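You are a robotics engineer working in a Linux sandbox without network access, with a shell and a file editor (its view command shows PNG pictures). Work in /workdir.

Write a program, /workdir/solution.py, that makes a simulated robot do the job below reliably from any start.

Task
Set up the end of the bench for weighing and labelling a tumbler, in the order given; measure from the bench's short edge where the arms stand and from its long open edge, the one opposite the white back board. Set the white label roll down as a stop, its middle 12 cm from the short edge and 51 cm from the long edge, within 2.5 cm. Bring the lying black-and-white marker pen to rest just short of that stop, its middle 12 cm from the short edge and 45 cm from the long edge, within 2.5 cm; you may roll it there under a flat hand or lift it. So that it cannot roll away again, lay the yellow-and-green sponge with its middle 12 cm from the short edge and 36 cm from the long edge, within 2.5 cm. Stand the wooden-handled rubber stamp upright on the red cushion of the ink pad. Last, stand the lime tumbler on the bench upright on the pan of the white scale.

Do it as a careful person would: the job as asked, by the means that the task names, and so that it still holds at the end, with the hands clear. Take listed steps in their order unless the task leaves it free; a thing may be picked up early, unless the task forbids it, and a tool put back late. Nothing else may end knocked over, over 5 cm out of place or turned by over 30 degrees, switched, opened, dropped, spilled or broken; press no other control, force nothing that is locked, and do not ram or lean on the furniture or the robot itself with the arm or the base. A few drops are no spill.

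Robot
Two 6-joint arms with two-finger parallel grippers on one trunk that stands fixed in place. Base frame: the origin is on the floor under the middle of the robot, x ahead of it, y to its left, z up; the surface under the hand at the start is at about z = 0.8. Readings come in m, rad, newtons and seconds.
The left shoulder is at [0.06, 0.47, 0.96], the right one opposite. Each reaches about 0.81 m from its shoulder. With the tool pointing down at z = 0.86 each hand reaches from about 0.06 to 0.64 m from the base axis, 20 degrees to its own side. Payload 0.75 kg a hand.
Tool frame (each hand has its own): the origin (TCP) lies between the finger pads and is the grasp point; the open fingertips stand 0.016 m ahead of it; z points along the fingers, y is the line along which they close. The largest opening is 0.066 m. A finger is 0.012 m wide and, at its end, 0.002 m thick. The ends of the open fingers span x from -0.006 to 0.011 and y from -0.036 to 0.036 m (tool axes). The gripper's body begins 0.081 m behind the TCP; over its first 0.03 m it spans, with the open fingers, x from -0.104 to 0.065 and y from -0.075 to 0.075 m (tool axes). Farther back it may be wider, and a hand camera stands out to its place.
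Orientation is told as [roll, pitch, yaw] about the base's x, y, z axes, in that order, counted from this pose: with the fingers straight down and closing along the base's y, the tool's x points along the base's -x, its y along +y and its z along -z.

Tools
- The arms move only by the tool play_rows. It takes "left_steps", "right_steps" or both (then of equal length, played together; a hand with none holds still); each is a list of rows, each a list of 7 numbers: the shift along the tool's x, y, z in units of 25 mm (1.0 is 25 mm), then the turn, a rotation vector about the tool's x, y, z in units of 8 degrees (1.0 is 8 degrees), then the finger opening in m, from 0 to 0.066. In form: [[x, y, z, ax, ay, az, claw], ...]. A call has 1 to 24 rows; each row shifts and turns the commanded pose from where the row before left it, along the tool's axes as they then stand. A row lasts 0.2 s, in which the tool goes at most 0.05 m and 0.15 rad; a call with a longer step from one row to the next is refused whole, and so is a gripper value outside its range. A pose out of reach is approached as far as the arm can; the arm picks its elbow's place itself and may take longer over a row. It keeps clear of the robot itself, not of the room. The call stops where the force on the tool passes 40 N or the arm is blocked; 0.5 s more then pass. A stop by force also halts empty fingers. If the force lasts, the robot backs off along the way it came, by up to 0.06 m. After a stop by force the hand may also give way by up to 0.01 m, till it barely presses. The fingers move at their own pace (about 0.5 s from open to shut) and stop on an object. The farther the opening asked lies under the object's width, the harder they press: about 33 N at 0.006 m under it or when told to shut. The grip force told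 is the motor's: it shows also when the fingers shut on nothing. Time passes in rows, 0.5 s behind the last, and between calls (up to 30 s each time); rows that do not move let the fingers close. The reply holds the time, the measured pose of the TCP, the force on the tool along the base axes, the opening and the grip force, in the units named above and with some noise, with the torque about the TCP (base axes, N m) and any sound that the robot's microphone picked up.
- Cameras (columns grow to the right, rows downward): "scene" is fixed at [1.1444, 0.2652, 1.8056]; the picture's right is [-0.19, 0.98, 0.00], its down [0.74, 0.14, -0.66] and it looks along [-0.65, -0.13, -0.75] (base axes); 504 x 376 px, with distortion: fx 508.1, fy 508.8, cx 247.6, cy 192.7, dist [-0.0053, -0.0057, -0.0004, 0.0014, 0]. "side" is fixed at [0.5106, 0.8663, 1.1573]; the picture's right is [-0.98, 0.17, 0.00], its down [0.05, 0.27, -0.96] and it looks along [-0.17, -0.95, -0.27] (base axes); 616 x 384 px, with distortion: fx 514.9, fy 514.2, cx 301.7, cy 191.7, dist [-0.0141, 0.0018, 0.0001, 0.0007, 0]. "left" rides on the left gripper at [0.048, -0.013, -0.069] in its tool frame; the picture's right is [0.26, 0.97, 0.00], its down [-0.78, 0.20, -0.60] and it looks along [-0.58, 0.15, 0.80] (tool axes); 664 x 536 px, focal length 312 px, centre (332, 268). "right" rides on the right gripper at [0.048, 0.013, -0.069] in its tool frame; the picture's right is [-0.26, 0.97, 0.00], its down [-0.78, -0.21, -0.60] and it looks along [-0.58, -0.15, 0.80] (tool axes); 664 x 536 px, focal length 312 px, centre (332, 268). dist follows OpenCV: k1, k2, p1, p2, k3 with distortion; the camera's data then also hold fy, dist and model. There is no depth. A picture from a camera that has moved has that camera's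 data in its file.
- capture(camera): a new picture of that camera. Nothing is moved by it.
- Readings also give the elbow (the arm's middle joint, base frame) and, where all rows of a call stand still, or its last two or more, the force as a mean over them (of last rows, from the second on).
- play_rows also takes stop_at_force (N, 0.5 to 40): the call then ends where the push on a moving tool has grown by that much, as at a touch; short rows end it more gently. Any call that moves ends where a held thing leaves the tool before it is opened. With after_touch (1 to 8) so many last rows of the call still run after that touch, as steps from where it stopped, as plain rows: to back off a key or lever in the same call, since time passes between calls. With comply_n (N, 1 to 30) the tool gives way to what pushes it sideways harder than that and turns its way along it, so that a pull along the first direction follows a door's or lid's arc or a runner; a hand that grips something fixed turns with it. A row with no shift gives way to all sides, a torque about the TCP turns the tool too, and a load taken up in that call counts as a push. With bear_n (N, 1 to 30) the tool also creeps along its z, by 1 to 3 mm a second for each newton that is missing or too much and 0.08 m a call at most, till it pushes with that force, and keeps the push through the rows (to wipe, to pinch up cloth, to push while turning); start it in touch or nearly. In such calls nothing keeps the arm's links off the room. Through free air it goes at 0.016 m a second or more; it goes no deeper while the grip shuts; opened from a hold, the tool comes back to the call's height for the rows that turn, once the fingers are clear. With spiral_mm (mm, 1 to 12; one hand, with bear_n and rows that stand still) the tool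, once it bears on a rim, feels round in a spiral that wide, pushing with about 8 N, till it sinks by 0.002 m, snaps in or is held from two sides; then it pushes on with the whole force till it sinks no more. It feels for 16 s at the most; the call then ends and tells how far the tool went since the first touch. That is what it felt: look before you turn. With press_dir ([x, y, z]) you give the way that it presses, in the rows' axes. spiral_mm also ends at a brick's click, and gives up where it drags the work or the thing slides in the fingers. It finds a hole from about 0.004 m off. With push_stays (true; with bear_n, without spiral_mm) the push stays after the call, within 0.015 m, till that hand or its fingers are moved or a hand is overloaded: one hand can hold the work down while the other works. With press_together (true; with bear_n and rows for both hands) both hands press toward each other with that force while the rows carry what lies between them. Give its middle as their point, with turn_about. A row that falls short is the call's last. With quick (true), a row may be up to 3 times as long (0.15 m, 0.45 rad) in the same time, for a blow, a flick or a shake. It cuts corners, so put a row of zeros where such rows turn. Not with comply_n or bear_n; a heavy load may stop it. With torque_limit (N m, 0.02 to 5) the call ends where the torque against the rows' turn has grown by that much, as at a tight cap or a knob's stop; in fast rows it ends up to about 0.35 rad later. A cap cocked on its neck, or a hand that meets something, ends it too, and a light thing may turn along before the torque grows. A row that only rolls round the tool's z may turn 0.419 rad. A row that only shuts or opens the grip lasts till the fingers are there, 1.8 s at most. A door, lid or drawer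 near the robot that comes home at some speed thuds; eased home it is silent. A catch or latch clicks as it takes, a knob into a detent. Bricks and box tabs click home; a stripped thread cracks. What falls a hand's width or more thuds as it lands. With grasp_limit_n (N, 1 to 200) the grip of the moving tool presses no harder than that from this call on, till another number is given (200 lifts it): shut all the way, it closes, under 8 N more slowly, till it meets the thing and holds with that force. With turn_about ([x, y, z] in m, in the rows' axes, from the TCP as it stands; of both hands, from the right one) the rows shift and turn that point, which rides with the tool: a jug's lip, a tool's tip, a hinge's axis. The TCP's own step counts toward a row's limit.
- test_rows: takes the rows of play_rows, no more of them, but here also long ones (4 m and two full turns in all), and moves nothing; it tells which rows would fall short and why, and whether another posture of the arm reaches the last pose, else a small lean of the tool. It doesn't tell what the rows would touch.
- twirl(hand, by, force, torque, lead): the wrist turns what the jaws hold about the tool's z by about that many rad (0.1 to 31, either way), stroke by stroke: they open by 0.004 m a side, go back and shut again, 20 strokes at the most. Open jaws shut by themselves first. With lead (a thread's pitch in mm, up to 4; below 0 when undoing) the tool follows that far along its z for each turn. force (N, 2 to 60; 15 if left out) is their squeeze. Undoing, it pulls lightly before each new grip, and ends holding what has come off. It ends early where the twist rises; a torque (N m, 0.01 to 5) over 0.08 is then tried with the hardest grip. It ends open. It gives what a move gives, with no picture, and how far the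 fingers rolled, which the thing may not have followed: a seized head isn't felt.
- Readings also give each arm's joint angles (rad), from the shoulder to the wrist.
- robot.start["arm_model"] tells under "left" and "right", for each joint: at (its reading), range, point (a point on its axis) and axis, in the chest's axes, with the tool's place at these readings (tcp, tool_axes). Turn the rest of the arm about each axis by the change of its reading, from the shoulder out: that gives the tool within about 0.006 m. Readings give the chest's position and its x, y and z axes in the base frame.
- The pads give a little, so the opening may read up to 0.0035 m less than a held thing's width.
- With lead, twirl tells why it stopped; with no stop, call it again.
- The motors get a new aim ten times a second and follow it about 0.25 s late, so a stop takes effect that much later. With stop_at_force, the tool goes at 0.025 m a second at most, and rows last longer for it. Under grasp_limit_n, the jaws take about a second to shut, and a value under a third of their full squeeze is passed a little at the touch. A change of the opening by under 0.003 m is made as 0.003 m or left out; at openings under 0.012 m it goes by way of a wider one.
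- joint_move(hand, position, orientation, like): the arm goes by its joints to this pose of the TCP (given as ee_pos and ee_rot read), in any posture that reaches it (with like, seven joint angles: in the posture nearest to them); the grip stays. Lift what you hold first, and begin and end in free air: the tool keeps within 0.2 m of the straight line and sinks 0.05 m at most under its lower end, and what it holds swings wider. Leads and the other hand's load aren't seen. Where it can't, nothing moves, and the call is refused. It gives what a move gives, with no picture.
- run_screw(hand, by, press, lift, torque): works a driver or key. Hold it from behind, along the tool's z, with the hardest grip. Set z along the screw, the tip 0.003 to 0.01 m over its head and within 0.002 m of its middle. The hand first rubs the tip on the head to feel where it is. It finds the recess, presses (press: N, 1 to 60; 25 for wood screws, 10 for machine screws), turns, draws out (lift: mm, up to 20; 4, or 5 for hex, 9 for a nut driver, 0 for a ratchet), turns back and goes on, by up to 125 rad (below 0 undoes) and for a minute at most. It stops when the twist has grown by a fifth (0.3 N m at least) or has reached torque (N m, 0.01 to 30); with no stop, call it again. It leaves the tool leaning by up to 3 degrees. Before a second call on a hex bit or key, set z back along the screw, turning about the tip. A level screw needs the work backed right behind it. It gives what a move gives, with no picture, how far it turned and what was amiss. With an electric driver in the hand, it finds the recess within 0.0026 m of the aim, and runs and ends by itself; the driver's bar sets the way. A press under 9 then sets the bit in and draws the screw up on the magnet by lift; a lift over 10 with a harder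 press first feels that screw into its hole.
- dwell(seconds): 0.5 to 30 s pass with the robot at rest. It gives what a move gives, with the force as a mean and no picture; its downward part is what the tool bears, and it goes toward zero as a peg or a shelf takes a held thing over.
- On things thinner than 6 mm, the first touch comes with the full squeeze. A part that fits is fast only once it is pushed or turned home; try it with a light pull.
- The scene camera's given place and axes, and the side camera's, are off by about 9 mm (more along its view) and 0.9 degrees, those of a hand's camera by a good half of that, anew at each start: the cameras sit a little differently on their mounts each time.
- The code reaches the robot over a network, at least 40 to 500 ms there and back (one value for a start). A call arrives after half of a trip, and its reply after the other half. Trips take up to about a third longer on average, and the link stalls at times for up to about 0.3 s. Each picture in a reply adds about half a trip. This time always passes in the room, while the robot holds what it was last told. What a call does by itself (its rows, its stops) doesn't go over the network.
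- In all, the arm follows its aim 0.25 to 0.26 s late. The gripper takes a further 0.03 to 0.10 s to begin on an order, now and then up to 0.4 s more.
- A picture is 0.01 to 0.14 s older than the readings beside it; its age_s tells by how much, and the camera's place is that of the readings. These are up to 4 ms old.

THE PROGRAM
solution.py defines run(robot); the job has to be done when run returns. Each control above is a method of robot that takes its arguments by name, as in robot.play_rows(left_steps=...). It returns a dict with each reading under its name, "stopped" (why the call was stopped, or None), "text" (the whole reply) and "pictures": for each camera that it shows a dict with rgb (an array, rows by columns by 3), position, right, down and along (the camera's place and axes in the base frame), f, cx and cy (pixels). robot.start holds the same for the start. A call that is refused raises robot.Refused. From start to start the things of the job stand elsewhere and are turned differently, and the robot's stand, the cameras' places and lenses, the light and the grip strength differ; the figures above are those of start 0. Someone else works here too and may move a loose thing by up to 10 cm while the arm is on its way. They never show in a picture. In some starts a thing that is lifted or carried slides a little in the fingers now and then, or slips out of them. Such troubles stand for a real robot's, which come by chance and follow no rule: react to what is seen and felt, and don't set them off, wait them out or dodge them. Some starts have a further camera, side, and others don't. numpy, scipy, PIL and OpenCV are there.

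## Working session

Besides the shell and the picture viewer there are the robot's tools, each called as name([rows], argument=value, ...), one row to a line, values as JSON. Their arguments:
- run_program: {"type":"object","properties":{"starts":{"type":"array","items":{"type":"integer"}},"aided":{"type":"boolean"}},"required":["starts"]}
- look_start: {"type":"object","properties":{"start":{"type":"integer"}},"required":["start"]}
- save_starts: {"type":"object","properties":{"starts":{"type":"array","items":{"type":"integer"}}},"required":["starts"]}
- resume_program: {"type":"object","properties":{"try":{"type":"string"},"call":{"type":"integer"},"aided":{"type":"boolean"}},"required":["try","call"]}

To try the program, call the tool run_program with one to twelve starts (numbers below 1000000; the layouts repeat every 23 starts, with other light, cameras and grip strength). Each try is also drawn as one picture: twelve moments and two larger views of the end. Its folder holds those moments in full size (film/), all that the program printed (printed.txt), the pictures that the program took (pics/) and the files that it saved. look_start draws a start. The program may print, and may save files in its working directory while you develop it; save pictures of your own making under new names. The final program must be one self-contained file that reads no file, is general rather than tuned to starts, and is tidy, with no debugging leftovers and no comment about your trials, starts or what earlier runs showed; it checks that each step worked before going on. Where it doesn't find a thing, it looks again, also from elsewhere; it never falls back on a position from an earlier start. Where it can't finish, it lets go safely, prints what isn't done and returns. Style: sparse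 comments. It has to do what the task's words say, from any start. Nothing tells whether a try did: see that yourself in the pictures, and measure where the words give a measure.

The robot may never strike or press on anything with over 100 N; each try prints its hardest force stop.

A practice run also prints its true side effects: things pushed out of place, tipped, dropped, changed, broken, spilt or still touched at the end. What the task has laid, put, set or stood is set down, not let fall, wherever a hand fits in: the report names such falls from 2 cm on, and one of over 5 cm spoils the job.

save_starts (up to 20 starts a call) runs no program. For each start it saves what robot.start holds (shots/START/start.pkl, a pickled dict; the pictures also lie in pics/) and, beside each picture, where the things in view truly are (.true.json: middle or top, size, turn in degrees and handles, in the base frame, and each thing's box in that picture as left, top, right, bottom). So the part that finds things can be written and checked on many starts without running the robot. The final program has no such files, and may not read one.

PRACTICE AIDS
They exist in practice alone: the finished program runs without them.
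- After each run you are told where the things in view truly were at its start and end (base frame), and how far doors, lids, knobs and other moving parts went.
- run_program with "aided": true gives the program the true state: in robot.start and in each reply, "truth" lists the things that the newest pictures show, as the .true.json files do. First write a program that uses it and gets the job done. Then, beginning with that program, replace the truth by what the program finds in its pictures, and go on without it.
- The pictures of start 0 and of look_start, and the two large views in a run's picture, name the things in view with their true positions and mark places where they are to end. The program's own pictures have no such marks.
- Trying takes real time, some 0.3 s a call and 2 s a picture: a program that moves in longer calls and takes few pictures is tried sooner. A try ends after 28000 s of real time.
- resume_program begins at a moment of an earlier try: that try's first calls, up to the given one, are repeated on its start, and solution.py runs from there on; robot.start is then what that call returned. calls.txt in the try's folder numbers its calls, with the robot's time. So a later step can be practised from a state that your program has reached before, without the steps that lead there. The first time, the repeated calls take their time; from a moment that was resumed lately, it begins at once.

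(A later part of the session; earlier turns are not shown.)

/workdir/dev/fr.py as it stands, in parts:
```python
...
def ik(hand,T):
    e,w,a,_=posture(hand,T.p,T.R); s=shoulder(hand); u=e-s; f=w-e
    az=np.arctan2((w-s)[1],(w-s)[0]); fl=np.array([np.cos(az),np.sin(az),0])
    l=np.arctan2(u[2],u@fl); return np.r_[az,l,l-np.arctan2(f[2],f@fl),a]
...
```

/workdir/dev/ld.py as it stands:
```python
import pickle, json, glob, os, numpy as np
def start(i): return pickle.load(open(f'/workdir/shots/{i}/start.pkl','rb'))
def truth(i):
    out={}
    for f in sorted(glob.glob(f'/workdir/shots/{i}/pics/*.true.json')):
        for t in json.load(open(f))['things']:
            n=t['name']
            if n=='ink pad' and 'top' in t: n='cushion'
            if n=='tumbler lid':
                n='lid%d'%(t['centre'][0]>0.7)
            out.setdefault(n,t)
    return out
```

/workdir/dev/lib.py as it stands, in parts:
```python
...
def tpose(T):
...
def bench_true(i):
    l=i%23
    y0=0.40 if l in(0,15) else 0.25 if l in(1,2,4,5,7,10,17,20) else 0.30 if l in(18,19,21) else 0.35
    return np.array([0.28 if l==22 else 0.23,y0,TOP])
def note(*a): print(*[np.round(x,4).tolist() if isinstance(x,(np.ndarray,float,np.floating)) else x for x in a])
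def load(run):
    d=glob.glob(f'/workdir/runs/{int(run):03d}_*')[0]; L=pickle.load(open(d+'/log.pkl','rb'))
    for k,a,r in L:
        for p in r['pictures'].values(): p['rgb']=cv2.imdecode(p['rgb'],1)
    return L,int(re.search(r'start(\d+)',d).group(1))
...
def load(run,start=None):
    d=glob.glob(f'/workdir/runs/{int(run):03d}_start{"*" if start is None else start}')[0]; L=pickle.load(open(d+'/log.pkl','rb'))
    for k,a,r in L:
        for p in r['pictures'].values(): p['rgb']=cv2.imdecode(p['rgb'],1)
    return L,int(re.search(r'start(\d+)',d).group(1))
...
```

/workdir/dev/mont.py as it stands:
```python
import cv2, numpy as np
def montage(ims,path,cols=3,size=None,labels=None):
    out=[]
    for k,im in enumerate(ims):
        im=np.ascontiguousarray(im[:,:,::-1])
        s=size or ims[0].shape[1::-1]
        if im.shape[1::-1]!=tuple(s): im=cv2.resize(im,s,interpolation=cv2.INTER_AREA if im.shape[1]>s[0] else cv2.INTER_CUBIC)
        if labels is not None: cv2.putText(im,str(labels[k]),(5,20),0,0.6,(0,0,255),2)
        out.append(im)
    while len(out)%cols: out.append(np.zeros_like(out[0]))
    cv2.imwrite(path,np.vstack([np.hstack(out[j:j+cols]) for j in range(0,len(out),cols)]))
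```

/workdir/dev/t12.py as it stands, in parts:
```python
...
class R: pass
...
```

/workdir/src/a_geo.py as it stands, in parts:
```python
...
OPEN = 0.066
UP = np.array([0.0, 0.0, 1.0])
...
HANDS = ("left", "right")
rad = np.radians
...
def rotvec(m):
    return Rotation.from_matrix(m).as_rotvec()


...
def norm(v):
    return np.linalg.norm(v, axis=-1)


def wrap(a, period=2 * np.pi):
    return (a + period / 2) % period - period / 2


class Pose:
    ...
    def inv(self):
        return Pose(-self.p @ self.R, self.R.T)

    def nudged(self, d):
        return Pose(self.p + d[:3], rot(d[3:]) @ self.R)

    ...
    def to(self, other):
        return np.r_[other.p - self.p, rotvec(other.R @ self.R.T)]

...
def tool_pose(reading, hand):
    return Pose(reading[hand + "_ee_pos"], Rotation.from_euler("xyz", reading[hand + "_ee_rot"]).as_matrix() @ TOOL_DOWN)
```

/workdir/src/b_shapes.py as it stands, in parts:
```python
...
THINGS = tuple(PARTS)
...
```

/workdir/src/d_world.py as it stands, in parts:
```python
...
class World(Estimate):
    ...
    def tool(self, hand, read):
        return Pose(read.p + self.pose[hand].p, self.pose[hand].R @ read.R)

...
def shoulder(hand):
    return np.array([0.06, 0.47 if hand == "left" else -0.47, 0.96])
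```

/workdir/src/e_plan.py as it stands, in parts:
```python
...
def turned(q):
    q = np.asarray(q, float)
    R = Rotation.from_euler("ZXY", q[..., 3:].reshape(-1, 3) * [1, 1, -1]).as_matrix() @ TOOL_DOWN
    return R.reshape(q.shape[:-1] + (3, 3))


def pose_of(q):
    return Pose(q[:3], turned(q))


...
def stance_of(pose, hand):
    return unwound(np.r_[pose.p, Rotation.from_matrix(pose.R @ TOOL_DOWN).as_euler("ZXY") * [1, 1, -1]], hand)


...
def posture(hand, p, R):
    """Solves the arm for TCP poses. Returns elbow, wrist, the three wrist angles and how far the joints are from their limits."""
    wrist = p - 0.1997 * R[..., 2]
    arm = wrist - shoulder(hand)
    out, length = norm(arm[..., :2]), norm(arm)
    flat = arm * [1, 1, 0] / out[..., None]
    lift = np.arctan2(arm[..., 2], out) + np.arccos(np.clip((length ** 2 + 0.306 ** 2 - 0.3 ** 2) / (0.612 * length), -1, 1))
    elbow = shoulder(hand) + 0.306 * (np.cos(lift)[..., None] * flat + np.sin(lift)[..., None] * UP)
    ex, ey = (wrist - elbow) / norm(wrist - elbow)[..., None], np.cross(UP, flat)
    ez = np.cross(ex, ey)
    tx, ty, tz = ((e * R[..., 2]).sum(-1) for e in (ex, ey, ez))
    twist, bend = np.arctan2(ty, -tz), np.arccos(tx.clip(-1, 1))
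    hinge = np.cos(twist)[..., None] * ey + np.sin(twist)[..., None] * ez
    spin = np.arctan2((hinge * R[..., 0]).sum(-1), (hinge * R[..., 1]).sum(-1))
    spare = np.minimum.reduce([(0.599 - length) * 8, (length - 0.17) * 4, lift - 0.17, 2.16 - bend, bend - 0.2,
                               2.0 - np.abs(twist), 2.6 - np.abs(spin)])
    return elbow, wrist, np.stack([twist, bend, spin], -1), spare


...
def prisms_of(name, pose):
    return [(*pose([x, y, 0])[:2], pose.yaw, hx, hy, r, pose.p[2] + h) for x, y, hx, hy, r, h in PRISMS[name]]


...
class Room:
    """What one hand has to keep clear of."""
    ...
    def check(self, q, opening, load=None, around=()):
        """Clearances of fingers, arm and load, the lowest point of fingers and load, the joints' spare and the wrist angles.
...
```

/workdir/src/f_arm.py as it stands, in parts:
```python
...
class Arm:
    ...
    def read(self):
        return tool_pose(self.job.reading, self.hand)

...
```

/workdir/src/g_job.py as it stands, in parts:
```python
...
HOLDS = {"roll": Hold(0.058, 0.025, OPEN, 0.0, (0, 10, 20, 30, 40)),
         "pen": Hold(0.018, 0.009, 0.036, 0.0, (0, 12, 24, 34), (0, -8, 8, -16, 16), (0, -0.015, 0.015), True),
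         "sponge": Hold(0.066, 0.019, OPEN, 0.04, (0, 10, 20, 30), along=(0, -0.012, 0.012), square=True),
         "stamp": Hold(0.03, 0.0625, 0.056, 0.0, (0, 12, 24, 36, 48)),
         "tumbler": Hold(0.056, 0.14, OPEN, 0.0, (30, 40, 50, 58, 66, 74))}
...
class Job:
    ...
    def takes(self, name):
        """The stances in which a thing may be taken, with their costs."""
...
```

```bash
cd /workdir && export OMP_NUM_THREADS=1 OPENBLAS_NUM_THREADS=1 && python dev/fr2.py; python dev/fr.py 8 0 left 70
```

```text
3 right 70 [ 0.05  1.15  0.4   0.07  0.13  0.08  0.9   1.37  3.66 -1.03] rms [0.19 0.14 0.26 0.34 0.26 0.39] none [0.18 0.94 0.42]
0 left 65 [-12.79   1.03   0.44   0.12   0.23   0.08   2.16   1.39   3.64   0.91] rms [0.29 0.15 0.23 0.43 0.25 0.43] none [0.29 0.91 0.47]
0 right 44 [-0.05  1.18  0.44  0.16  0.27  0.04  1.21 -2.42  2.47  4.25] rms [0.44 0.19 0.37 0.4  0.36 0.41] none [0.44 0.95 0.54]
5 right 44 [  0.09   1.     0.32   0.17   0.25   0.13   1.5   -1.5    4.25 -14.57] rms [0.21 0.14 0.16 0.24 0.24 0.33] none [0.2  0.97 0.42]
7 left 25 [ 0.1   0.74  0.29  0.13  0.08  0.03  3.84 -7.84  0.75  4.14] rms [0.43 0.16 0.3  0.41 0.32 0.34] none [0.4  0.96 0.42]
7 right 80 [ 0.04  1.02  0.31  0.09  0.14  0.12  2.23 -0.45  2.92  4.9 ] rms [0.23 0.18 0.23 0.32 0.24 0.43] none [0.23 0.87 0.39]
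  5 R     22.4   -4.7   -1.2   -2.0   -0.0  -42.9 | -0.31 -0.47 -0.25  0.44 -0.20 -0.54 | -0.07 -0.76  3.72  0.00  2.69  0.05
  7 R     -3.2   21.4   24.3   -1.3   -4.5   61.0 | -0.48  0.57  0.35  0.34 -0.08 -0.03 |  0.48 -0.03 -3.80  0.25 -2.21 -0.08
  9 R     21.5   -4.6  -16.5    1.1   12.4   92.2 | -0.67 -0.64 -0.54  0.72  0.32 -0.42 | -0.26 -0.80  3.76 -0.05  1.36 -0.03
 41 R    -27.7  -11.0   37.7   -0.1  -64.4 -101.3 | -0.16 -0.78  0.41  0.12 -0.33 -0.13 |  0.46  1.24 -0.82  0.14  0.29  0.01
 43 R      1.7   -9.4    2.0   -1.2  -10.1    1.0 | -0.15 -0.72  0.52  0.29 -0.56 -0.41 | -0.08  1.49 -0.80 -0.14  0.31 -0.05
 44 R     -0.0   -0.1    0.2   -0.0   -0.4   -0.3 | -0.13 -0.39  0.63  0.41 -0.46 -0.37 | -0.21  1.53 -2.12 -0.17 -0.41 -0.03
 45 R     -0.0    0.0    0.1    0.0   -0.1   -0.1 | -0.12 -0.07  0.62  0.49 -0.24 -0.19 |  0.21  1.01 -2.00 -0.01 -0.84 -0.03
 46 R     -0.0    0.0    0.2    0.4   -0.0    0.0 | -0.11  0.24  0.46  0.17  0.01 -0.03 |  0.56  0.62 -3.18 -0.03 -1.50 -0.10
 48 R     -0.1    0.0   -0.1    0.3    0.8   -0.7 | -0.31  0.36 -0.23  0.35  0.21 -0.22 |  0.45 -2.63  3.20  0.10  0.70 -0.07
 49 R     -0.1    0.0   -0.8   -0.1    0.4    0.2 | -0.37  0.42 -0.12  0.64 -0.00 -0.62 |  0.56 -2.52  3.11  0.21  0.67 -0.02
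 50 R     -0.2    0.0   -0.1    0.8    0.0   -0.9 | -0.13  0.38 -0.06 -0.12 -0.01  0.31 |  0.44 -2.26  1.99  0.11  0.24 -0.02
 51 R     -0.0   -3.5   -0.2   -0.7   -4.0    0.6 |  0.11 -0.59  0.11 -0.23 -0.52  0.71 |  0.10 -0.40  4.18  0.15  2.52  0.04
 52 R      0.2   -0.8   -0.0   -0.4   -0.7    1.1 |  0.11 -0.81  0.26  0.08 -0.29 -0.02 | -0.25  0.82  0.92  0.02  1.06  0.06
 54 R H   -0.0   -0.0   -0.1    0.1    0.0   -0.2 |  0.13 -0.77  0.32  0.02 -0.31  0.16 | -0.19  1.56  0.46 -0.06  0.88  0.00
 55 R H    0.1    2.4   -1.0    0.3    5.2   -0.5 |  0.02  1.05  0.02  0.19 -0.06  0.07 |  0.10 -3.36  2.58  0.04  0.14 -0.02
 57 R H  -26.6  -34.6  -64.3    8.4   27.3  -31.1 | -0.07 -0.01  0.64 -0.36 -0.64  0.27 | -0.28 -2.86  6.74 -0.23  4.41  0.04
 60 R H    0.7   -2.4    0.0   -0.0   -0.0    0.1 | -0.18 -0.41  0.34 -0.38 -0.07 -0.03 |  0.23  0.64  1.32  0.14  1.35  0.06
 61 R H   -0.0   -0.7   -0.2   -0.1    0.5   -0.1 | -0.27 -0.27  0.36 -0.35 -0.31 -0.24 |  0.13 -1.10  4.21 -0.01  3.09  0.06
 62 S H    0.0   -0.6   -0.2   -0.1    0.1    0.2 |  0.00  0.00  0.00  0.00  0.00  0.00 | -0.26 -2.31  3.17 -0.13  1.57  0.02
 63 R      0.0    0.0    0.1    0.0   -0.1   -0.3 | -0.01 -0.04 -0.06 -0.03  0.05  0.29 | -0.26 -0.18 -0.53 -0.07 -0.73  0.00
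 64       -0.3    1.5    0.5    0.1    2.0   -0.3 | -0.01  1.58  0.47 -0.12  0.12  0.45 |  0.32  0.75 -5.82  0.29 -5.03  0.04
 65 R     -0.6    4.6    0.8    0.1    3.8   -0.2 |  0.08  1.28 -0.11 -0.24  0.38  0.47 | -0.18 -0.97 -3.48  0.01 -3.77 -0.00
 67 R     42.3   36.2   45.0   -4.3   -7.6   46.1 | -0.23 -1.67 -1.42  1.10  0.28 -0.35 | -0.11 -0.65  3.84 -0.13  2.33 -0.04
 69 R     -1.6   -9.3    3.0    0.7  -12.8   -2.6 | -0.08 -1.57 -0.55  1.10 -0.02 -0.53 |  0.12  2.20 -2.30  0.03 -0.34 -0.02
 70 R      0.0   -0.2    1.1   -0.1   -0.7    0.2 | -0.02 -1.35 -0.54  1.06  0.09 -0.66 |  0.47  2.01 -2.54  0.23 -0.60  0.01
 71 R     -0.1   -0.0    0.1    0.0    0.1   -0.2 |  0.10 -1.07 -0.61  1.00  0.07 -0.57 | -0.67  2.18 -3.02 -0.04 -0.79  0.11
 72 R      0.1    0.0    0.1   -0.0   -0.0   -0.1 |  0.14 -0.83 -0.81  0.95  0.09 -0.40 | -0.46 -0.73  1.98 -0.10  0.63  0.06
 74 R      0.5   -0.1   -0.1   -0.5    0.3    0.3 | -0.06 -0.33 -0.91  1.40  0.10 -0.71 | -0.48 -1.69  1.91 -0.17  0.27 -0.00
 75 R     -0.0   -0.0   -0.1    0.2    0.0   -0.2 | -0.23  0.16 -0.94  1.64  0.10 -0.85 |  0.29 -2.22  0.68  0.02 -0.58 -0.03
 76 R     -0.1    0.1   -0.1    0.4    0.0   -0.2 | -0.32  0.53 -0.92  1.44  0.04 -0.76 |  0.22 -3.19  1.97 -0.03 -0.22 -0.04
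 77 R     -0.1    0.5   -0.1   -0.1    0.1    0.1 | -0.34  0.36 -0.85  1.35 -0.10 -0.79 |  0.51 -2.23  0.35  0.23 -0.77  0.06
 78 R      0.0   -3.7    0.1    0.3   -5.9   -0.2 |  0.00 -1.57 -0.29  1.26 -0.41 -0.65 |  0.15  3.26 -2.28  0.03 -0.01 -0.07
 79 R      0.4   -2.3    0.7    0.0   -0.9    0.0 | -0.04 -1.36 -0.70  1.05  0.27 -0.41 |  0.48  0.09  2.04  0.22  0.94  0.04
 81 R      0.0   -0.0    0.0   -0.6    0.1    0.4 | -0.05 -1.34 -0.73  1.63  0.19 -0.79 | -0.14  0.36  1.56  0.01  0.76  0.03
 82 R      0.1    1.7   -0.7   -0.1    4.6    0.2 | -0.14  0.39 -1.17  1.50  0.11 -0.67 | -0.20 -3.44  2.46 -0.00  0.04  0.05
 84      -38.5  -10.6  -24.4    5.0   11.0  -30.6 |  0.14 -1.50 -1.11  0.19  0.37  0.03 |  0.31 -1.30  5.48 -0.22  3.17 -0.03
 85 R      1.2   -5.0   -9.1    0.6    5.4   -8.3 |  0.22 -1.39 -0.93  0.08  0.35  0.16 |  0.83 -1.73  5.78 -0.09  3.46 -0.02
 88 R      0.5   -2.3    2.0    0.1   -2.9   -0.1 |  0.18 -1.49 -0.19  0.05 -0.10  0.76 | -0.72  2.51 -2.22 -0.14 -0.41 -0.04
 89 R      0.0   -0.4    0.6   -0.1   -0.5    1.0 |  0.12 -1.31  0.13  0.17 -0.35  0.37 | -0.12  2.74 -2.40  0.13 -0.46 -0.03
 90 S     -0.0   -0.5    0.5   -0.0   -1.2    0.0 |  0.00  0.00  0.00  0.00  0.00  0.00 | -0.61  1.92 -2.33  0.06 -1.18  0.05
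 91 R     -0.1   -0.0   -0.2   -0.0    0.2   -0.1 |  0.10  0.01  0.15  0.04 -0.23  0.06 |  0.39 -1.55  3.35 -0.11  1.61 -0.08
 92       -0.4    2.5   -0.5   -0.1    5.0   -0.0 | -0.12  1.67 -0.09 -0.11 -0.23  0.06 | -0.01 -4.46  2.52 -0.04 -0.22  0.06
 93 R     -0.8    3.4   -2.3   -0.1    5.7   -0.0 | -0.02  1.59 -0.15 -0.22 -0.26  0.07 |  0.35 -3.58  2.07  0.07 -0.23  0.02
 95 R     52.1   42.9    4.1  -10.3   42.8  128.1 | -1.00 -0.93 -0.73  1.18  0.32 -0.69 | -0.43 -0.76  3.97 -0.21  1.56 -0.03
124 R    -43.7    1.7   29.5   22.5  -63.1  -96.6 |  0.20 -1.22  0.41 -0.21 -0.50  0.24 |  0.34  2.41 -2.89  0.41 -0.51 -0.01
126 R      3.7  -10.4    1.2   -2.6  -12.4    1.1 |  0.30 -1.17  0.13 -0.30 -0.41  0.85 | -0.36  1.41 -0.14 -0.00  0.60  0.04
127 R      0.3   -0.0    0.1   -0.5   -0.1    1.1 |  0.20 -0.80  0.26  0.08 -0.43  0.39 | -0.67  1.56 -1.99  0.06 -0.46  0.05
128 R     -0.0   -0.0    0.1    0.6   -0.3   -0.6 |  0.11 -0.41  0.33 -0.16 -0.18  0.51 |  0.24  1.11 -2.66  0.19 -0.91 -0.03
129 R     -0.2   -0.0    0.1    0.2    0.1   -0.2 |  0.20 -0.01  0.33 -0.56 -0.02  0.84 | -0.02  0.75 -3.68  0.23 -2.06 -0.02
131 R      0.1    0.1    0.1   -0.4    0.5    0.4 |  0.18  0.45  0.06 -0.20  0.07  0.24 | -0.63 -1.86 -0.86 -0.03 -1.29  0.07
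132 R      0.0    0.4   -0.0   -0.0    0.4   -0.4 |  0.12  0.49 -0.17  0.20 -0.22  0.07 | -0.09 -2.63  1.25 -0.14 -0.06 -0.02
133 R     -0.0    0.1   -0.1    0.9   -0.0   -0.5 |  0.07  0.45 -0.28 -0.31 -0.47  0.43 |  0.48 -2.80  2.65 -0.18  0.75 -0.06
134 R     -0.1    0.0   -0.1   -0.4   -0.4    0.4 |  0.09  0.40 -0.29 -0.44 -0.36  0.39 |  0.00 -2.61  1.47 -0.01  0.30  0.08
135 R      2.0  -11.8   -4.3    1.5   -8.9   -1.1 |  0.23 -1.10 -0.36  0.00 -0.46  0.02 | -0.12  0.13  3.53 -0.25  2.20 -0.02
136 R      0.3   -1.6   -0.2    0.3   -0.5   -0.4 |  0.11 -1.14 -0.45  0.27  0.05 -0.05 |  0.32 -0.97  4.90 -0.19  2.17  0.03
138 R H    0.1   -0.1   -0.4   -0.5    0.3    0.3 | -0.02 -1.00 -0.09  0.79 -0.29 -0.31 | -0.75  0.40  2.17 -0.19  1.38  0.06
139 R H   -0.1    0.2   -2.0   -2.1    4.2    2.3 |  0.05  1.12 -0.68  0.27  0.18  0.36 |  0.25 -5.63  3.95 -0.17  0.73  0.03
141 R H   17.0  -19.6  -38.0  -19.5   12.6   29.9 | -0.01 -0.74 -1.03  0.77  0.44 -0.37 | -0.73 -3.01  6.81 -0.02  3.94 -0.02
144 R H    0.1   -2.1   -0.3    0.6    0.0   -0.5 | -0.17 -0.28  0.22  1.26 -0.43 -0.74 | -0.81 -1.95  4.35 -0.10  2.44 -0.00
145 R H   -0.2    0.1    1.3    1.3   -1.1   -1.2 | -0.10 -0.06  0.43  0.43 -0.57  0.09 |  0.62  1.55 -2.43  0.02 -1.06 -0.04
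146 R H    0.1   -0.0    1.4   -1.5   -2.2    1.8 | -0.17 -0.41  0.70  0.92 -0.58 -0.71 |  0.61  3.74 -4.08  0.16 -1.54  0.07
147 R     -0.0   -0.1   -0.1    0.1    0.1   -0.2 | -0.15 -0.34  0.80  0.80 -0.70 -0.50 | -0.16  1.78 -1.00 -0.04 -0.37  0.01
148        0.5   11.4   10.1   -0.5    2.4    0.6 | -0.12  1.34  0.26  1.09  0.43 -0.63 | -0.25 -0.48 -4.52 -0.11 -3.49 -0.01
149 R      0.4    6.2    3.0   -0.1    3.1    0.3 | -0.22  1.01  0.04  1.10  0.42 -0.69 | -0.10  0.04 -4.82 -0.04 -3.59  0.05
151 R     22.1   24.5    1.3   -0.9   63.9   64.5 | -1.18  0.15 -0.57  1.11  0.30 -0.72 | -0.48 -1.47  0.50 -0.40 -1.15 -0.05
```

```bash
cd /workdir && export OMP_NUM_THREADS=1 OPENBLAS_NUM_THREADS=1 && python - <<'E'
__name__='x'; exec(open('/workdir/dev/fr.py').read())
rows=[]
for i in (3,0,5,7):
    L,_=load(8,i)
    for n,(k,a,r) in enumerate(L):
        if k!='play_rows': continue
        for h in HANDS:
            if h+'_steps' in a:
                q=np.degrees(ik(h,tool_pose(r,h))); rows.append((q[2],norm(np.array(r[h+'_contact_force'])),r[h+'_gripper_force']>5,i,n,r['stopped']))
rows=np.array(rows,object)
for lo in range(10,150,10):
    s=[r for r in rows if lo<=r[0]<lo+10]
    if s: print(lo,'len %.3f'%(0.606*np.cos(rad(lo)/2)),len(s),np.round(np.percentile([r[1] for r in s],[50,90,100]),1))
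for r in rows:
    if r[5] and 'changed by' not in r[5]: print(r)
E
cat dev/t12.py
```

```text
10 len 0.604 1 [10.4 10.4 10.4]
20 len 0.597 1 [32.1 32.1 32.1]
30 len 0.585 5 [ 8.6 27.  29.5]
40 len 0.569 41 [10.9 25.9 26.9]
50 len 0.549 65 [13.7 23.4 27.2]
60 len 0.525 30 [ 8.3 19.9 25.2]
70 len 0.496 46 [ 8.1 17.3 20.1]
80 len 0.464 26 [ 9.4 15.7 17.7]
90 len 0.429 76 [ 8.5 14.8 18.9]
100 len 0.390 56 [ 7.6 14.  16.5]
110 len 0.348 12 [ 7.5 10.1 12.4]
120 len 0.303 6 [6.3 8.5 9.2]
130 len 0.256 4 [ 6.   9.9 11.2]
[np.float64(19.272258708045452) np.float64(10.404806581575652) True 3 133
 'stopped in row 17 (right hand): the force on the tool passed its limit at 40 N (the readings are from after the stop); the commanded pose is now the measured one']
[np.float64(51.30887446106499) np.float64(9.009994450608724) False 5 86
 'stopped in row 9 (left hand): the held thing left the tool; the commanded pose is now the measured one']
exec(open('/workdir/dev/lib.py').read())
import time
class R: pass
quiet=len(sys.argv)>3
if quiet: note=lambda *a:None
for i in range(int(sys.argv[1]),int(sys.argv[2])):
    r=R(); r.start=start(i); J=Job(r); W=J.world; T=tpose(truth(i))
    for n in T: W.pose[n]=T[n]
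    W.pose['bench']=Pose(bench_true(i)); W.far=max(p.p[0] for p in T.values())+0.07
    out=[]
    for n in ORDER:
        t=time.time(); p=J.choose(n)
        if p is None: out.append(n+' NONE'); W.pose[n]=J.target(n); continue
        q=J.taking(p); s=J.setting(p); path,c=J.carry_route(p,raised(q,J.lift(W.pose[n])))
        room=Room(W,p.hand,(n,)); near,arm,low,spare,_=room.check(path,HOLDS[n].width,p.grip(SKIN[n]))
        out.append('%s %s y%d>%d r%d p%d %s gap%d,%d h%d %.0fs'%(n[:2],p.hand[0],*np.degrees([q[3],s[3],q[4],q[5]]),'o' if p.offset.any() else '',1000*near.min(),1000*arm.min(),1000*low.max(),time.time()-t))
        W.pose[n]=J.goal(p)
    print(i,' | '.join(out))
```

```bash
cd /workdir && cat > src/f_arm.py <<'E'
# ---------------------------------------------------------------- moving

class Mishap(Exception):
    pass


class Slip(Mishap):
    pass


def big_joints(hand, pose):
    """The angles of the three big joints, how each moves the tool, and how far friction and weight hold each back."""
    base, (elbow, wrist) = shoulder(hand), posture(hand, pose.p, pose.R)[:2]
    flat = (wrist - base) * [1, 1, 0] / norm((wrist - base)[:2])
    across = np.cross(flat, UP)
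    upper, fore = (np.arctan2(v[2], v @ flat) for v in (elbow - base, wrist - elbow))
    twists = np.array([np.r_[np.cross(axis, pose.p - at), axis] for axis, at in ((UP, base), (across, base), (-across, elbow))])
    lever = (pose([0, 0, -0.1]) - base) @ flat - 0.45
    angles = np.array([np.arctan2(flat[1], flat[0]), upper, upper - fore])
    return angles, twists, rad([0.07, 0.95 + 1.7 * lever, 0.32]), rad([0, 3 * lever, 0])


class Arm:
    def __init__(self, job, hand):
        self.job, self.world, self.hand = job, job.world, hand
        self.aimed, self.claw, self.lean = self.read(), OPEN, np.zeros(3)

    def read(self):
        return tool_pose(self.job.reading, self.hand)

    def pose(self):
        return self.world.tool(self.hand, self.read())

    def stance(self):
        return stance_of(self.pose(), self.hand)

    def opening(self):
        return self.job.reading[self.hand + "_opening"]

    def squeeze(self):
        return self.job.reading[self.hand + "_gripper_force"]

    def play(self, aims, rest=3, **options):
        """Sends the commanded pose through these poses. Returns why it was stopped, if it was."""
        rows = []
        for aim in list(aims) + [aims[-1] if len(aims) else self.aimed] * rest:
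            start, whole = self.aimed, self.aimed.to(aim)
            count = int(max(norm(whole[:3]) / 0.048, norm(whole[3:]) / 0.145)) + 1
            for k in range(1, count + 1):
                step = self.aimed.inv() * start.nudged(whole * k / count)
                rows.append([*map(float, step.p / 0.025), *map(float, rotvec(step.R) / rad(8)), self.claw])
                self.aimed = start.nudged(whole * k / count)
        for k in range(0, len(rows), 24):
            self.job.reading = self.job.robot.play_rows(**{self.hand + "_steps": rows[k:k + 24]}, **options)
            stopped = self.job.reading["stopped"] or ("out of reach" in self.job.reading["text"] and "out of reach")
            if stopped:
                _, _, band, sag = big_joints(self.hand, self.read())
                self.aimed, self.lean = self.read(), np.clip(-sag / band, -1, 1)
                note("  STOPPED", stopped)
                raise (Slip if "left the tool" in stopped else Mishap)(stopped.split(";")[0])

    def move(self, path, speed=0.03, rest=3):
        """Moves the true tool from where it is along a path of stances, easing in and out and leading the joints' friction."""
        path = np.vstack([self.stance(), path])
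        step = np.diff(path, axis=0)
        run = np.r_[0, np.cumsum(np.maximum(norm(step[:, :3]) / speed, np.abs(step[:, 3:]).sum(1) / min(0.13, 6 * speed)) + 1e-9)]
        count = int(np.ceil(run[-1])) + (3 if run[-1] > 2 else 1 if run[-1] > 0.3 else 0)
        pace = np.minimum(np.minimum(np.arange(1, count + 1) / 2, np.arange(count, 0, -1) / 4), 1)
        at = np.cumsum(pace) / pace.sum() * run[-1]
        angles, twists, band, sag = big_joints(self.hand, self.read())
        lag = self.read().to(self.aimed) - (self.lean * band + sag) @ twists
        error, aims = self.world.pose[self.hand], []
        for q in np.stack([np.interp(at, run, column) for column in path.T], -1):
            pose, before = Pose(q[:3] - error.p, error.R.T @ turned(q)), angles
            angles, twists, band, sag = big_joints(self.hand, pose)
            self.lean = np.clip(self.lean + (angles - before) / rad(0.05), -1, 1)
            aims.append(pose.nudged(lag + (self.lean * band + sag) @ twists))
        self.play(aims, rest)
        note("    move", speed, 1000 * (path[-1, :3] - path[0, :3]).round(4), "miss", (self.pose().to(pose_of(path[-1])) * [1000, 1000, 1000, 57, 57, 57]).round(1))

    def settle(self, q, tolerance=0.0015, tries=3):
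        for _ in range(tries):
            miss = self.pose().to(pose_of(q))
            if norm(miss[:3] * [1, 1, 0.7]) < tolerance and norm(miss[3:]) < 14 * tolerance:
                return
            self.move(q, 0.012)

    def relax(self):
        """Takes the push off whatever the hand bears on."""
        _, twists, _, sag = big_joints(self.hand, self.read())
        self.lean = np.zeros(3)
        self.play([self.read().nudged(sag @ twists)], 1)

    def grip(self, opening, **options):
        self.claw = float(min(opening, OPEN))
        self.play([], 3, **options)
E
sed -i 's/(0.599 - length) \* 8/(0.587 - length) * 8/' src/e_plan.py
export OMP_NUM_THREADS=1 OPENBLAS_NUM_THREADS=1; (python dev/t12.py 0 12 q > /tmp/a.txt &  python dev/t12.py 12 23 q > /tmp/b.txt; wait); cat /tmp/a.txt /tmp/b.txt
```

```text
0 ro r y108>75 r0 p19  gap30,39 h28 2s | pe l y0>0 r-7 p12 o gap14,46 h34 1s | sp l y0>0 r0 p9  gap23,32 h34 1s | st r y40>48 r0 p36  gap16,26 h35 1s | tu l y-26>-20 r0 p40  gap14,36 h35 1s
1 ro r y42>54 r0 p0  gap24,40 h31 1s | pe r y0>0 r0 p24 o gap18,35 h30 1s | sp l y0>-23 r0 p29  gap25,71 h28 1s | st r y64>35 r0 p36  gap16,32 h35 1s | tu r y56>34 r0 p50  gap14,53 h35 1s
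2 ro r y-56>-20 r0 p29  gap40,39 h28 1s | pe r y0>0 r-7 p0 o gap20,35 h28 1s | sp l y0>-23 r0 p29  gap26,71 h28 1s | st r y-36>-18 r0 p12  gap11,48 h35 1s | tu r y4>19 r0 p50  gap14,60 h35 1s
3 ro r y-61>4 r0 p29  gap31,35 h28 1s | pe r y0>0 r0 p24 o gap20,41 h28 2s | sp l y0>0 r0 p9  gap41,57 h28 1s | st r y-19>-22 r0 p36  gap16,26 h35 1s | tu r y14>24 r0 p49 o gap15,76 h35 1s
4 ro r y-60>-20 r0 p30  gap33,32 h28 1s | pe r y0>-6 r-7 p24  gap19,31 h28 1s | sp l y0>-23 r0 p29  gap34,58 h28 1s | st r y-46>27 r0 p23  gap16,27 h35 1s | tu r y5>15 r0 p50  gap14,62 h35 1s
5 ro r y20>29 r0 p0  gap55,68 h28 1s | pe r y0>0 r0 p24 o gap20,41 h28 1s | sp l y0>-23 r0 p29  gap25,57 h28 1s | st r y2>-60 r0 p24  gap16,28 h35 1s | tu r y15>24 r0 p50  gap15,57 h35 1s
6 ro r y75>75 r0 p0  gap49,31 h28 1s | pe l y0>-13 r-7 p24  gap20,37 h30 2s | sp l y0>0 r0 p9  gap34,34 h28 1s | st r y-103>48 r0 p36  gap16,25 h35 1s | tu r y9>34 r0 p50  gap15,81 h35 1s
7 ro r y60>59 r0 p0  gap42,45 h28 1s | pe r y0>0 r-7 p12  gap15,34 h28 1s | sp l y0>-24 r0 p29  gap31,71 h28 1s | st r y52>11 r0 p36  gap16,29 h35 1s | tu r y0>20 r0 p50  gap15,113 h35 1s
8 ro r y63>75 r0 p0  gap59,37 h29 1s | pe l y0>-7 r-7 p34  gap19,31 h31 1s | sp l y0>0 r0 p19  gap41,33 h28 1s | st r y45>-43 r0 p12  gap11,44 h35 1s | tu r y71>44 r0 p49  gap15,46 h35 1s
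9 ro r y-77>4 r0 p29  gap4,15 h35 1s | pe r y0>0 r0 p12 o gap21,28 h30 2s | sp l y0>0 r0 p9  gap41,32 h28 1s | st r y23>-31 r0 p24  gap16,36 h35 1s | tu r y21>39 r0 p50  gap14,51 h35 1s
10 ro r y-46>-20 r0 p30  gap30,24 h29 1s | pe r y0>0 r0 p12 o gap21,39 h30 1s | sp l y0>-23 r0 p29  gap25,71 h33 1s | st r y44>-1 r0 p12  gap15,25 h35 1s | tu r y43>35 r0 p39  gap14,32 h35 1s
11 ro r y34>34 r0 p0  gap53,44 h28 1s | pe l y0>-7 r-15 p24  gap17,38 h28 1s | sp l y0>0 r0 p19  gap41,41 h32 1s | st r y8>13 r0 p36  gap16,22 h35 1s | tu r y21>39 r0 p50 o gap15,101 h35 1s
12 ro r y-34>-5 r0 p30  gap12,24 h35 1s | pe l y0>-13 r-7 p24  gap20,45 h28 1s | sp l y0>0 r0 p9  gap34,45 h30 1s | st r y25>-33 r0 p24  gap16,35 h35 1s | tu r y35>29 r0 p50 o gap14,71 h35 1s
13 ro r y-45>-29 r0 p39  gap22,20 h29 1s | pe r y0>0 r0 p24 o gap20,34 h28 2s | sp l y0>0 r0 p9  gap41,55 h28 1s | st r y81>-22 r0 p36  gap16,26 h35 1s | tu r y63>29 r0 p50 o gap15,79 h35 1s
14 ro r y57>54 r0 p19  gap34,22 h28 1s | pe r y0>0 r-7 p24 o gap21,26 h31 1s | sp l y0>0 r0 p9  gap41,51 h28 1s | st r y51>-2 r0 p24  gap16,29 h35 1s | tu r y17>29 r0 p50 o gap14,77 h35 1s
15 ro r y53>44 r0 p0  gap74,86 h28 2s | pe l y0>0 r-15 p0  gap6,13 h39 2s | sp l y0>12 r0 p29  gap16,26 h37 3s | st r y25>19 r0 p47  gap7,29 h35 1s | tu l y-31>-30 r0 p29  gap15,40 h35 2s
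16 ro r y14>29 r0 p0  gap26,35 h32 1s | pe l y0>-13 r-7 p24  gap20,56 h28 1s | sp l y0>0 r0 p19  gap34,44 h28 1s | st r y-9>-8 r0 p24  gap16,25 h35 1s | tu r y11>30 r0 p50  gap14,55 h35 1s
17 ro r y82>65 r0 p0  gap39,16 h28 2s | pe r y0>0 r-7 p0  gap16,41 h28 1s | sp l y0>-24 r0 p29  gap31,71 h28 1s | st r y-46>-20 r0 p48  gap16,33 h35 1s | tu r y6>34 r0 p50  gap14,111 h35 1s
18 roll NONE | pe r y0>-13 r7 p34  gap18,48 h29 1s | sp l y0>-12 r0 p29  gap43,74 h28 1s | st r y90>11 r0 p24  gap16,27 h35 1s | tu r y63>29 r0 p49  gap15,55 h35 1s
19 ro r y34>45 r0 p0  gap83,65 h28 1s | pe l y0>-14 r-15 p34  gap17,54 h29 1s | sp l y0>-11 r0 p29  gap43,74 h28 1s | st r y0>5 r0 p24  gap16,21 h35 1s | tu r y14>35 r0 p49  gap14,53 h35 1s
20 ro r y-13>-10 r0 p0  gap56,37 h28 1s | pe r y0>0 r0 p24 o gap20,28 h31 1s | sp r y0>0 r0 p29  gap41,67 h28 1s | st r y-108>37 r0 p24  gap16,35 h35 1s | tu r y8>19 r0 p49  gap15,60 h35 1s
21 ro r y-56>-10 r0 p30  gap18,21 h29 1s | pe r y0>-14 r7 p34  gap18,47 h28 1s | sp l y0>0 r0 p29  gap26,67 h28 1s | st r y-18>-30 r0 p24  gap16,26 h35 1s | tu r y19>20 r0 p50 o gap14,75 h35 1s
22 ro r y53>55 r0 p0  gap28,32 h28 1s | pe r y0>0 r0 p12 o gap21,38 h28 1s | sp l y0>0 r0 p19  gap41,32 h29 1s | st r y-43>-26 r0 p24  gap16,34 h35 1s | tu r y24>29 r0 p50  gap15,55 h35 1s
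```

```bash
cd /workdir && export OMP_NUM_THREADS=1 OPENBLAS_NUM_THREADS=1 && python - <<'E'
exec(open('/workdir/dev/lib.py').read())
class R: pass
np.set_printoptions(precision=3,suppress=True,linewidth=200)
for i in range(23):
    T=tpose(truth(i)); b=bench_true(i)
    print(i,' '.join('%s(%3d,%4d,%4d)'%(n[:2],*(1000*(T[n].p-b)[:2]),np.degrees(T[n].yaw)) for n in THINGS if n in T))
i=18
r=R(); r.start=start(i); J=Job(r); W=J.world; T=tpose(truth(i))
for n in T: W.pose[n]=T[n]
W.pose['bench']=Pose(bench_true(i)); W.far=max(p.p[0] for p in T.values())+0.07
HOLDS['roll'].pitches=rad([0,10,20,30,40,50,-10,-20,-30,-40])
q,c=J.takes('roll'); room=Room(W,'right',('roll',))
near,arm,low,spare,ang=room.check(q,OPEN,around=prisms_of('roll',T['roll']))
for k in np.flatnonzero((near>0)&(arm>0)&(spare>-0.3)): print(np.degrees(wrap(q[k,3:])).round(),near[k].round(4),arm[k].round(4),spare[k].round(2),np.degrees(ang[k]).round())
E
```

```text
0 ro(129,-360,  33) pe(119,-150,   0) sp(211, -72,   0) st(222,-342, -94) pa(299,-440, -87) tu(198,-262, -86) sc(375,-210,   0)
1 ro(245,-605,  88) pe(295,-311,   0) sp(329,-152,   0) st(252,-526,-176) pa(457,-574, 156) tu(274,-449,  42) sc(464,-380,   0)
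2 ro( 74,-659,  64) pe( 70,-377,   0) sp(227,-190,   0) st(277,-612,  84) pa(367,-636, -79) tu(290,-414,-175) sc(447,-380,   0)
3 ro(165,-667,  14) pe(200,-349,   0) sp(196,-185,   0) st(241,-602, 116) pa(425,-649, -57) tu(261,-458,  90) sc(422,-380,   0)
4 ro(164,-669, 180) pe(191,-326,   0) sp(218,-112,   0) st(277,-642, 149) pa(401,-609,-138) tu(239,-395, -70) sc(428,-380,   0)
5 ro(215,-576,  51) pe(176,-352,   0) sp(354,-135,   0) st(259,-462,-132) pa(386,-671, -14) tu(309,-370, -90) sc(434,-380,   0)
6 ro( 48,-522,   0) pe(148,-300,   0) sp(115,-138,   0) st(247,-679,-163) pa(432,-581,-171) tu(238,-444, 115) sc(404,-380,   0)
7 ro( 33,-619,  61) pe(145,-328,   0) sp(279,-194,   0) st(282,-575, -23) pa(484,-587, 116) tu(272,-470,   0) sc(431,-380,   0)
8 ro(106,-603, 108) pe(229,-324,   0) sp(226,-173,   0) st(245,-612,   0) pa(332,-659, -88) tu(238,-430,  26) sc(400,-380,   0)
9 ro(121,-697, 118) pe( 90,-376,   0) sp(121,-236,   0) st(150,-588,-171) pa(367,-647, -46) tu(262,-392,  81) sc(403,-380,   0)
10 ro(146,-661, -46) pe(181,-311,   0) sp(344,-188,   0) st(232,-586,  75) pa(376,-577,-151) tu(277,-423, -92) sc(422,-380,   0)
11 ro(178,-574,  80) pe(197,-328,   0) sp(301, -86,   0) st(243,-479,  83) pa(451,-618,  99) tu(262,-391, -38) sc(417,-380,   0)
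12 ro(222,-649,-169) pe(182,-265,   0) sp(270, -75,   0) st(295,-450, 176) pa(333,-657, -63) tu(287,-324,   5) sc(429,-380,   0)
13 ro(193,-675,  44) pe( 77,-350,   0) sp(341,-137,   0) st(251,-578, -99) pa(439,-651, -22) tu(245,-464, 154) sc(431,-380,   0)
14 ro(166,-459,  42) pe(180,-386,   0) sp(215,-142,   0) st(218,-606,  82) pa(392,-563,-162) tu(268,-445, 167) sc(416,-380,   0)
15 ro( 66,-559,-171) pe(119,-159,   0) sp(130, -56,   0) st(210,-351,  -4) pa(403,-463, -21) tu(117,-249,-122) sc(375,-219,   0)
16 ro(187,-550,-135) pe(134,-248,   0) sp(204,-143,   0) st(211,-633,-174) pa(375,-610,-173) tu(263,-408, -79) sc(398,-380,   0)
17 ro(156,-649, -23) pe(161,-360,   0) sp(279,-170,   0) st(252,-576,  -1) pa(514,-652,  24) tu(319,-427, -69) sc(456,-380,   0)
18 ro(236,-699, 115) pe(267,-278,   0) sp(267,-147,   0) st(258,-598,-179) pa(420,-588, -78) tu(283,-426,-147) sc(446,-380,   0)
19 ro(116,-588, -71) pe(258,-249,   0) sp(258,-121,   0) st(286,-511, -89) pa(401,-632, 106) tu(293,-387,   0) sc(425,-380,   0)
20 ro( 55,-610, 137) pe(141,-335,   0) sp(216,-207,   0) st(291,-657, -78) pa(431,-602,-103) tu(239,-437, 129) sc(463,-380,   0)
21 ro( 73,-681, -26) pe(265,-278,   0) sp(384,-203,   0) st(263,-587, -63) pa(423,-667, -75) tu(315,-398,  79) sc(449,-380,   0)
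22 ro( 66,-631, 158) pe( 85,-370,   0) sp(126,-245,   0) st(166,-635,  62) pa(340,-653,-102) tu(241,-327,  -5) sc(375,-414,   0)
[115.   0. -30.] 0.0072 0.0022 0.73 [-39.  53. -65.]
[130.   0. -40.] 0.0 0.0021 0.63 [-58.  48. -57.]
[-125.    0.   40.] 0.0018 0.0008 -0.02 [-22.  94. 150.]
[-110.    0.   30.] 0.0096 0.0016 0.16 [-23.  78. 140.]
[-95.   0.  30.] 0.0179 0.0015 0.31 [-28.  70. 131.]
[-80.   0.  30.] 0.015 0.0018 0.46 [-33.  62. 123.]
[-80.   0.  40.] 0.0139 0.0002 0.33 [-41.  68. 130.]
[-65.   0.  30.] 0.0072 0.0046 0.61 [-39.  53. 114.]
[ 55.   0. -30.] 0.0028 0.0005 0.52 [-17.  84. -31.]
[100.   0. -30.] 0.015 0.0008 0.7 [-33.  62. -57.]
```

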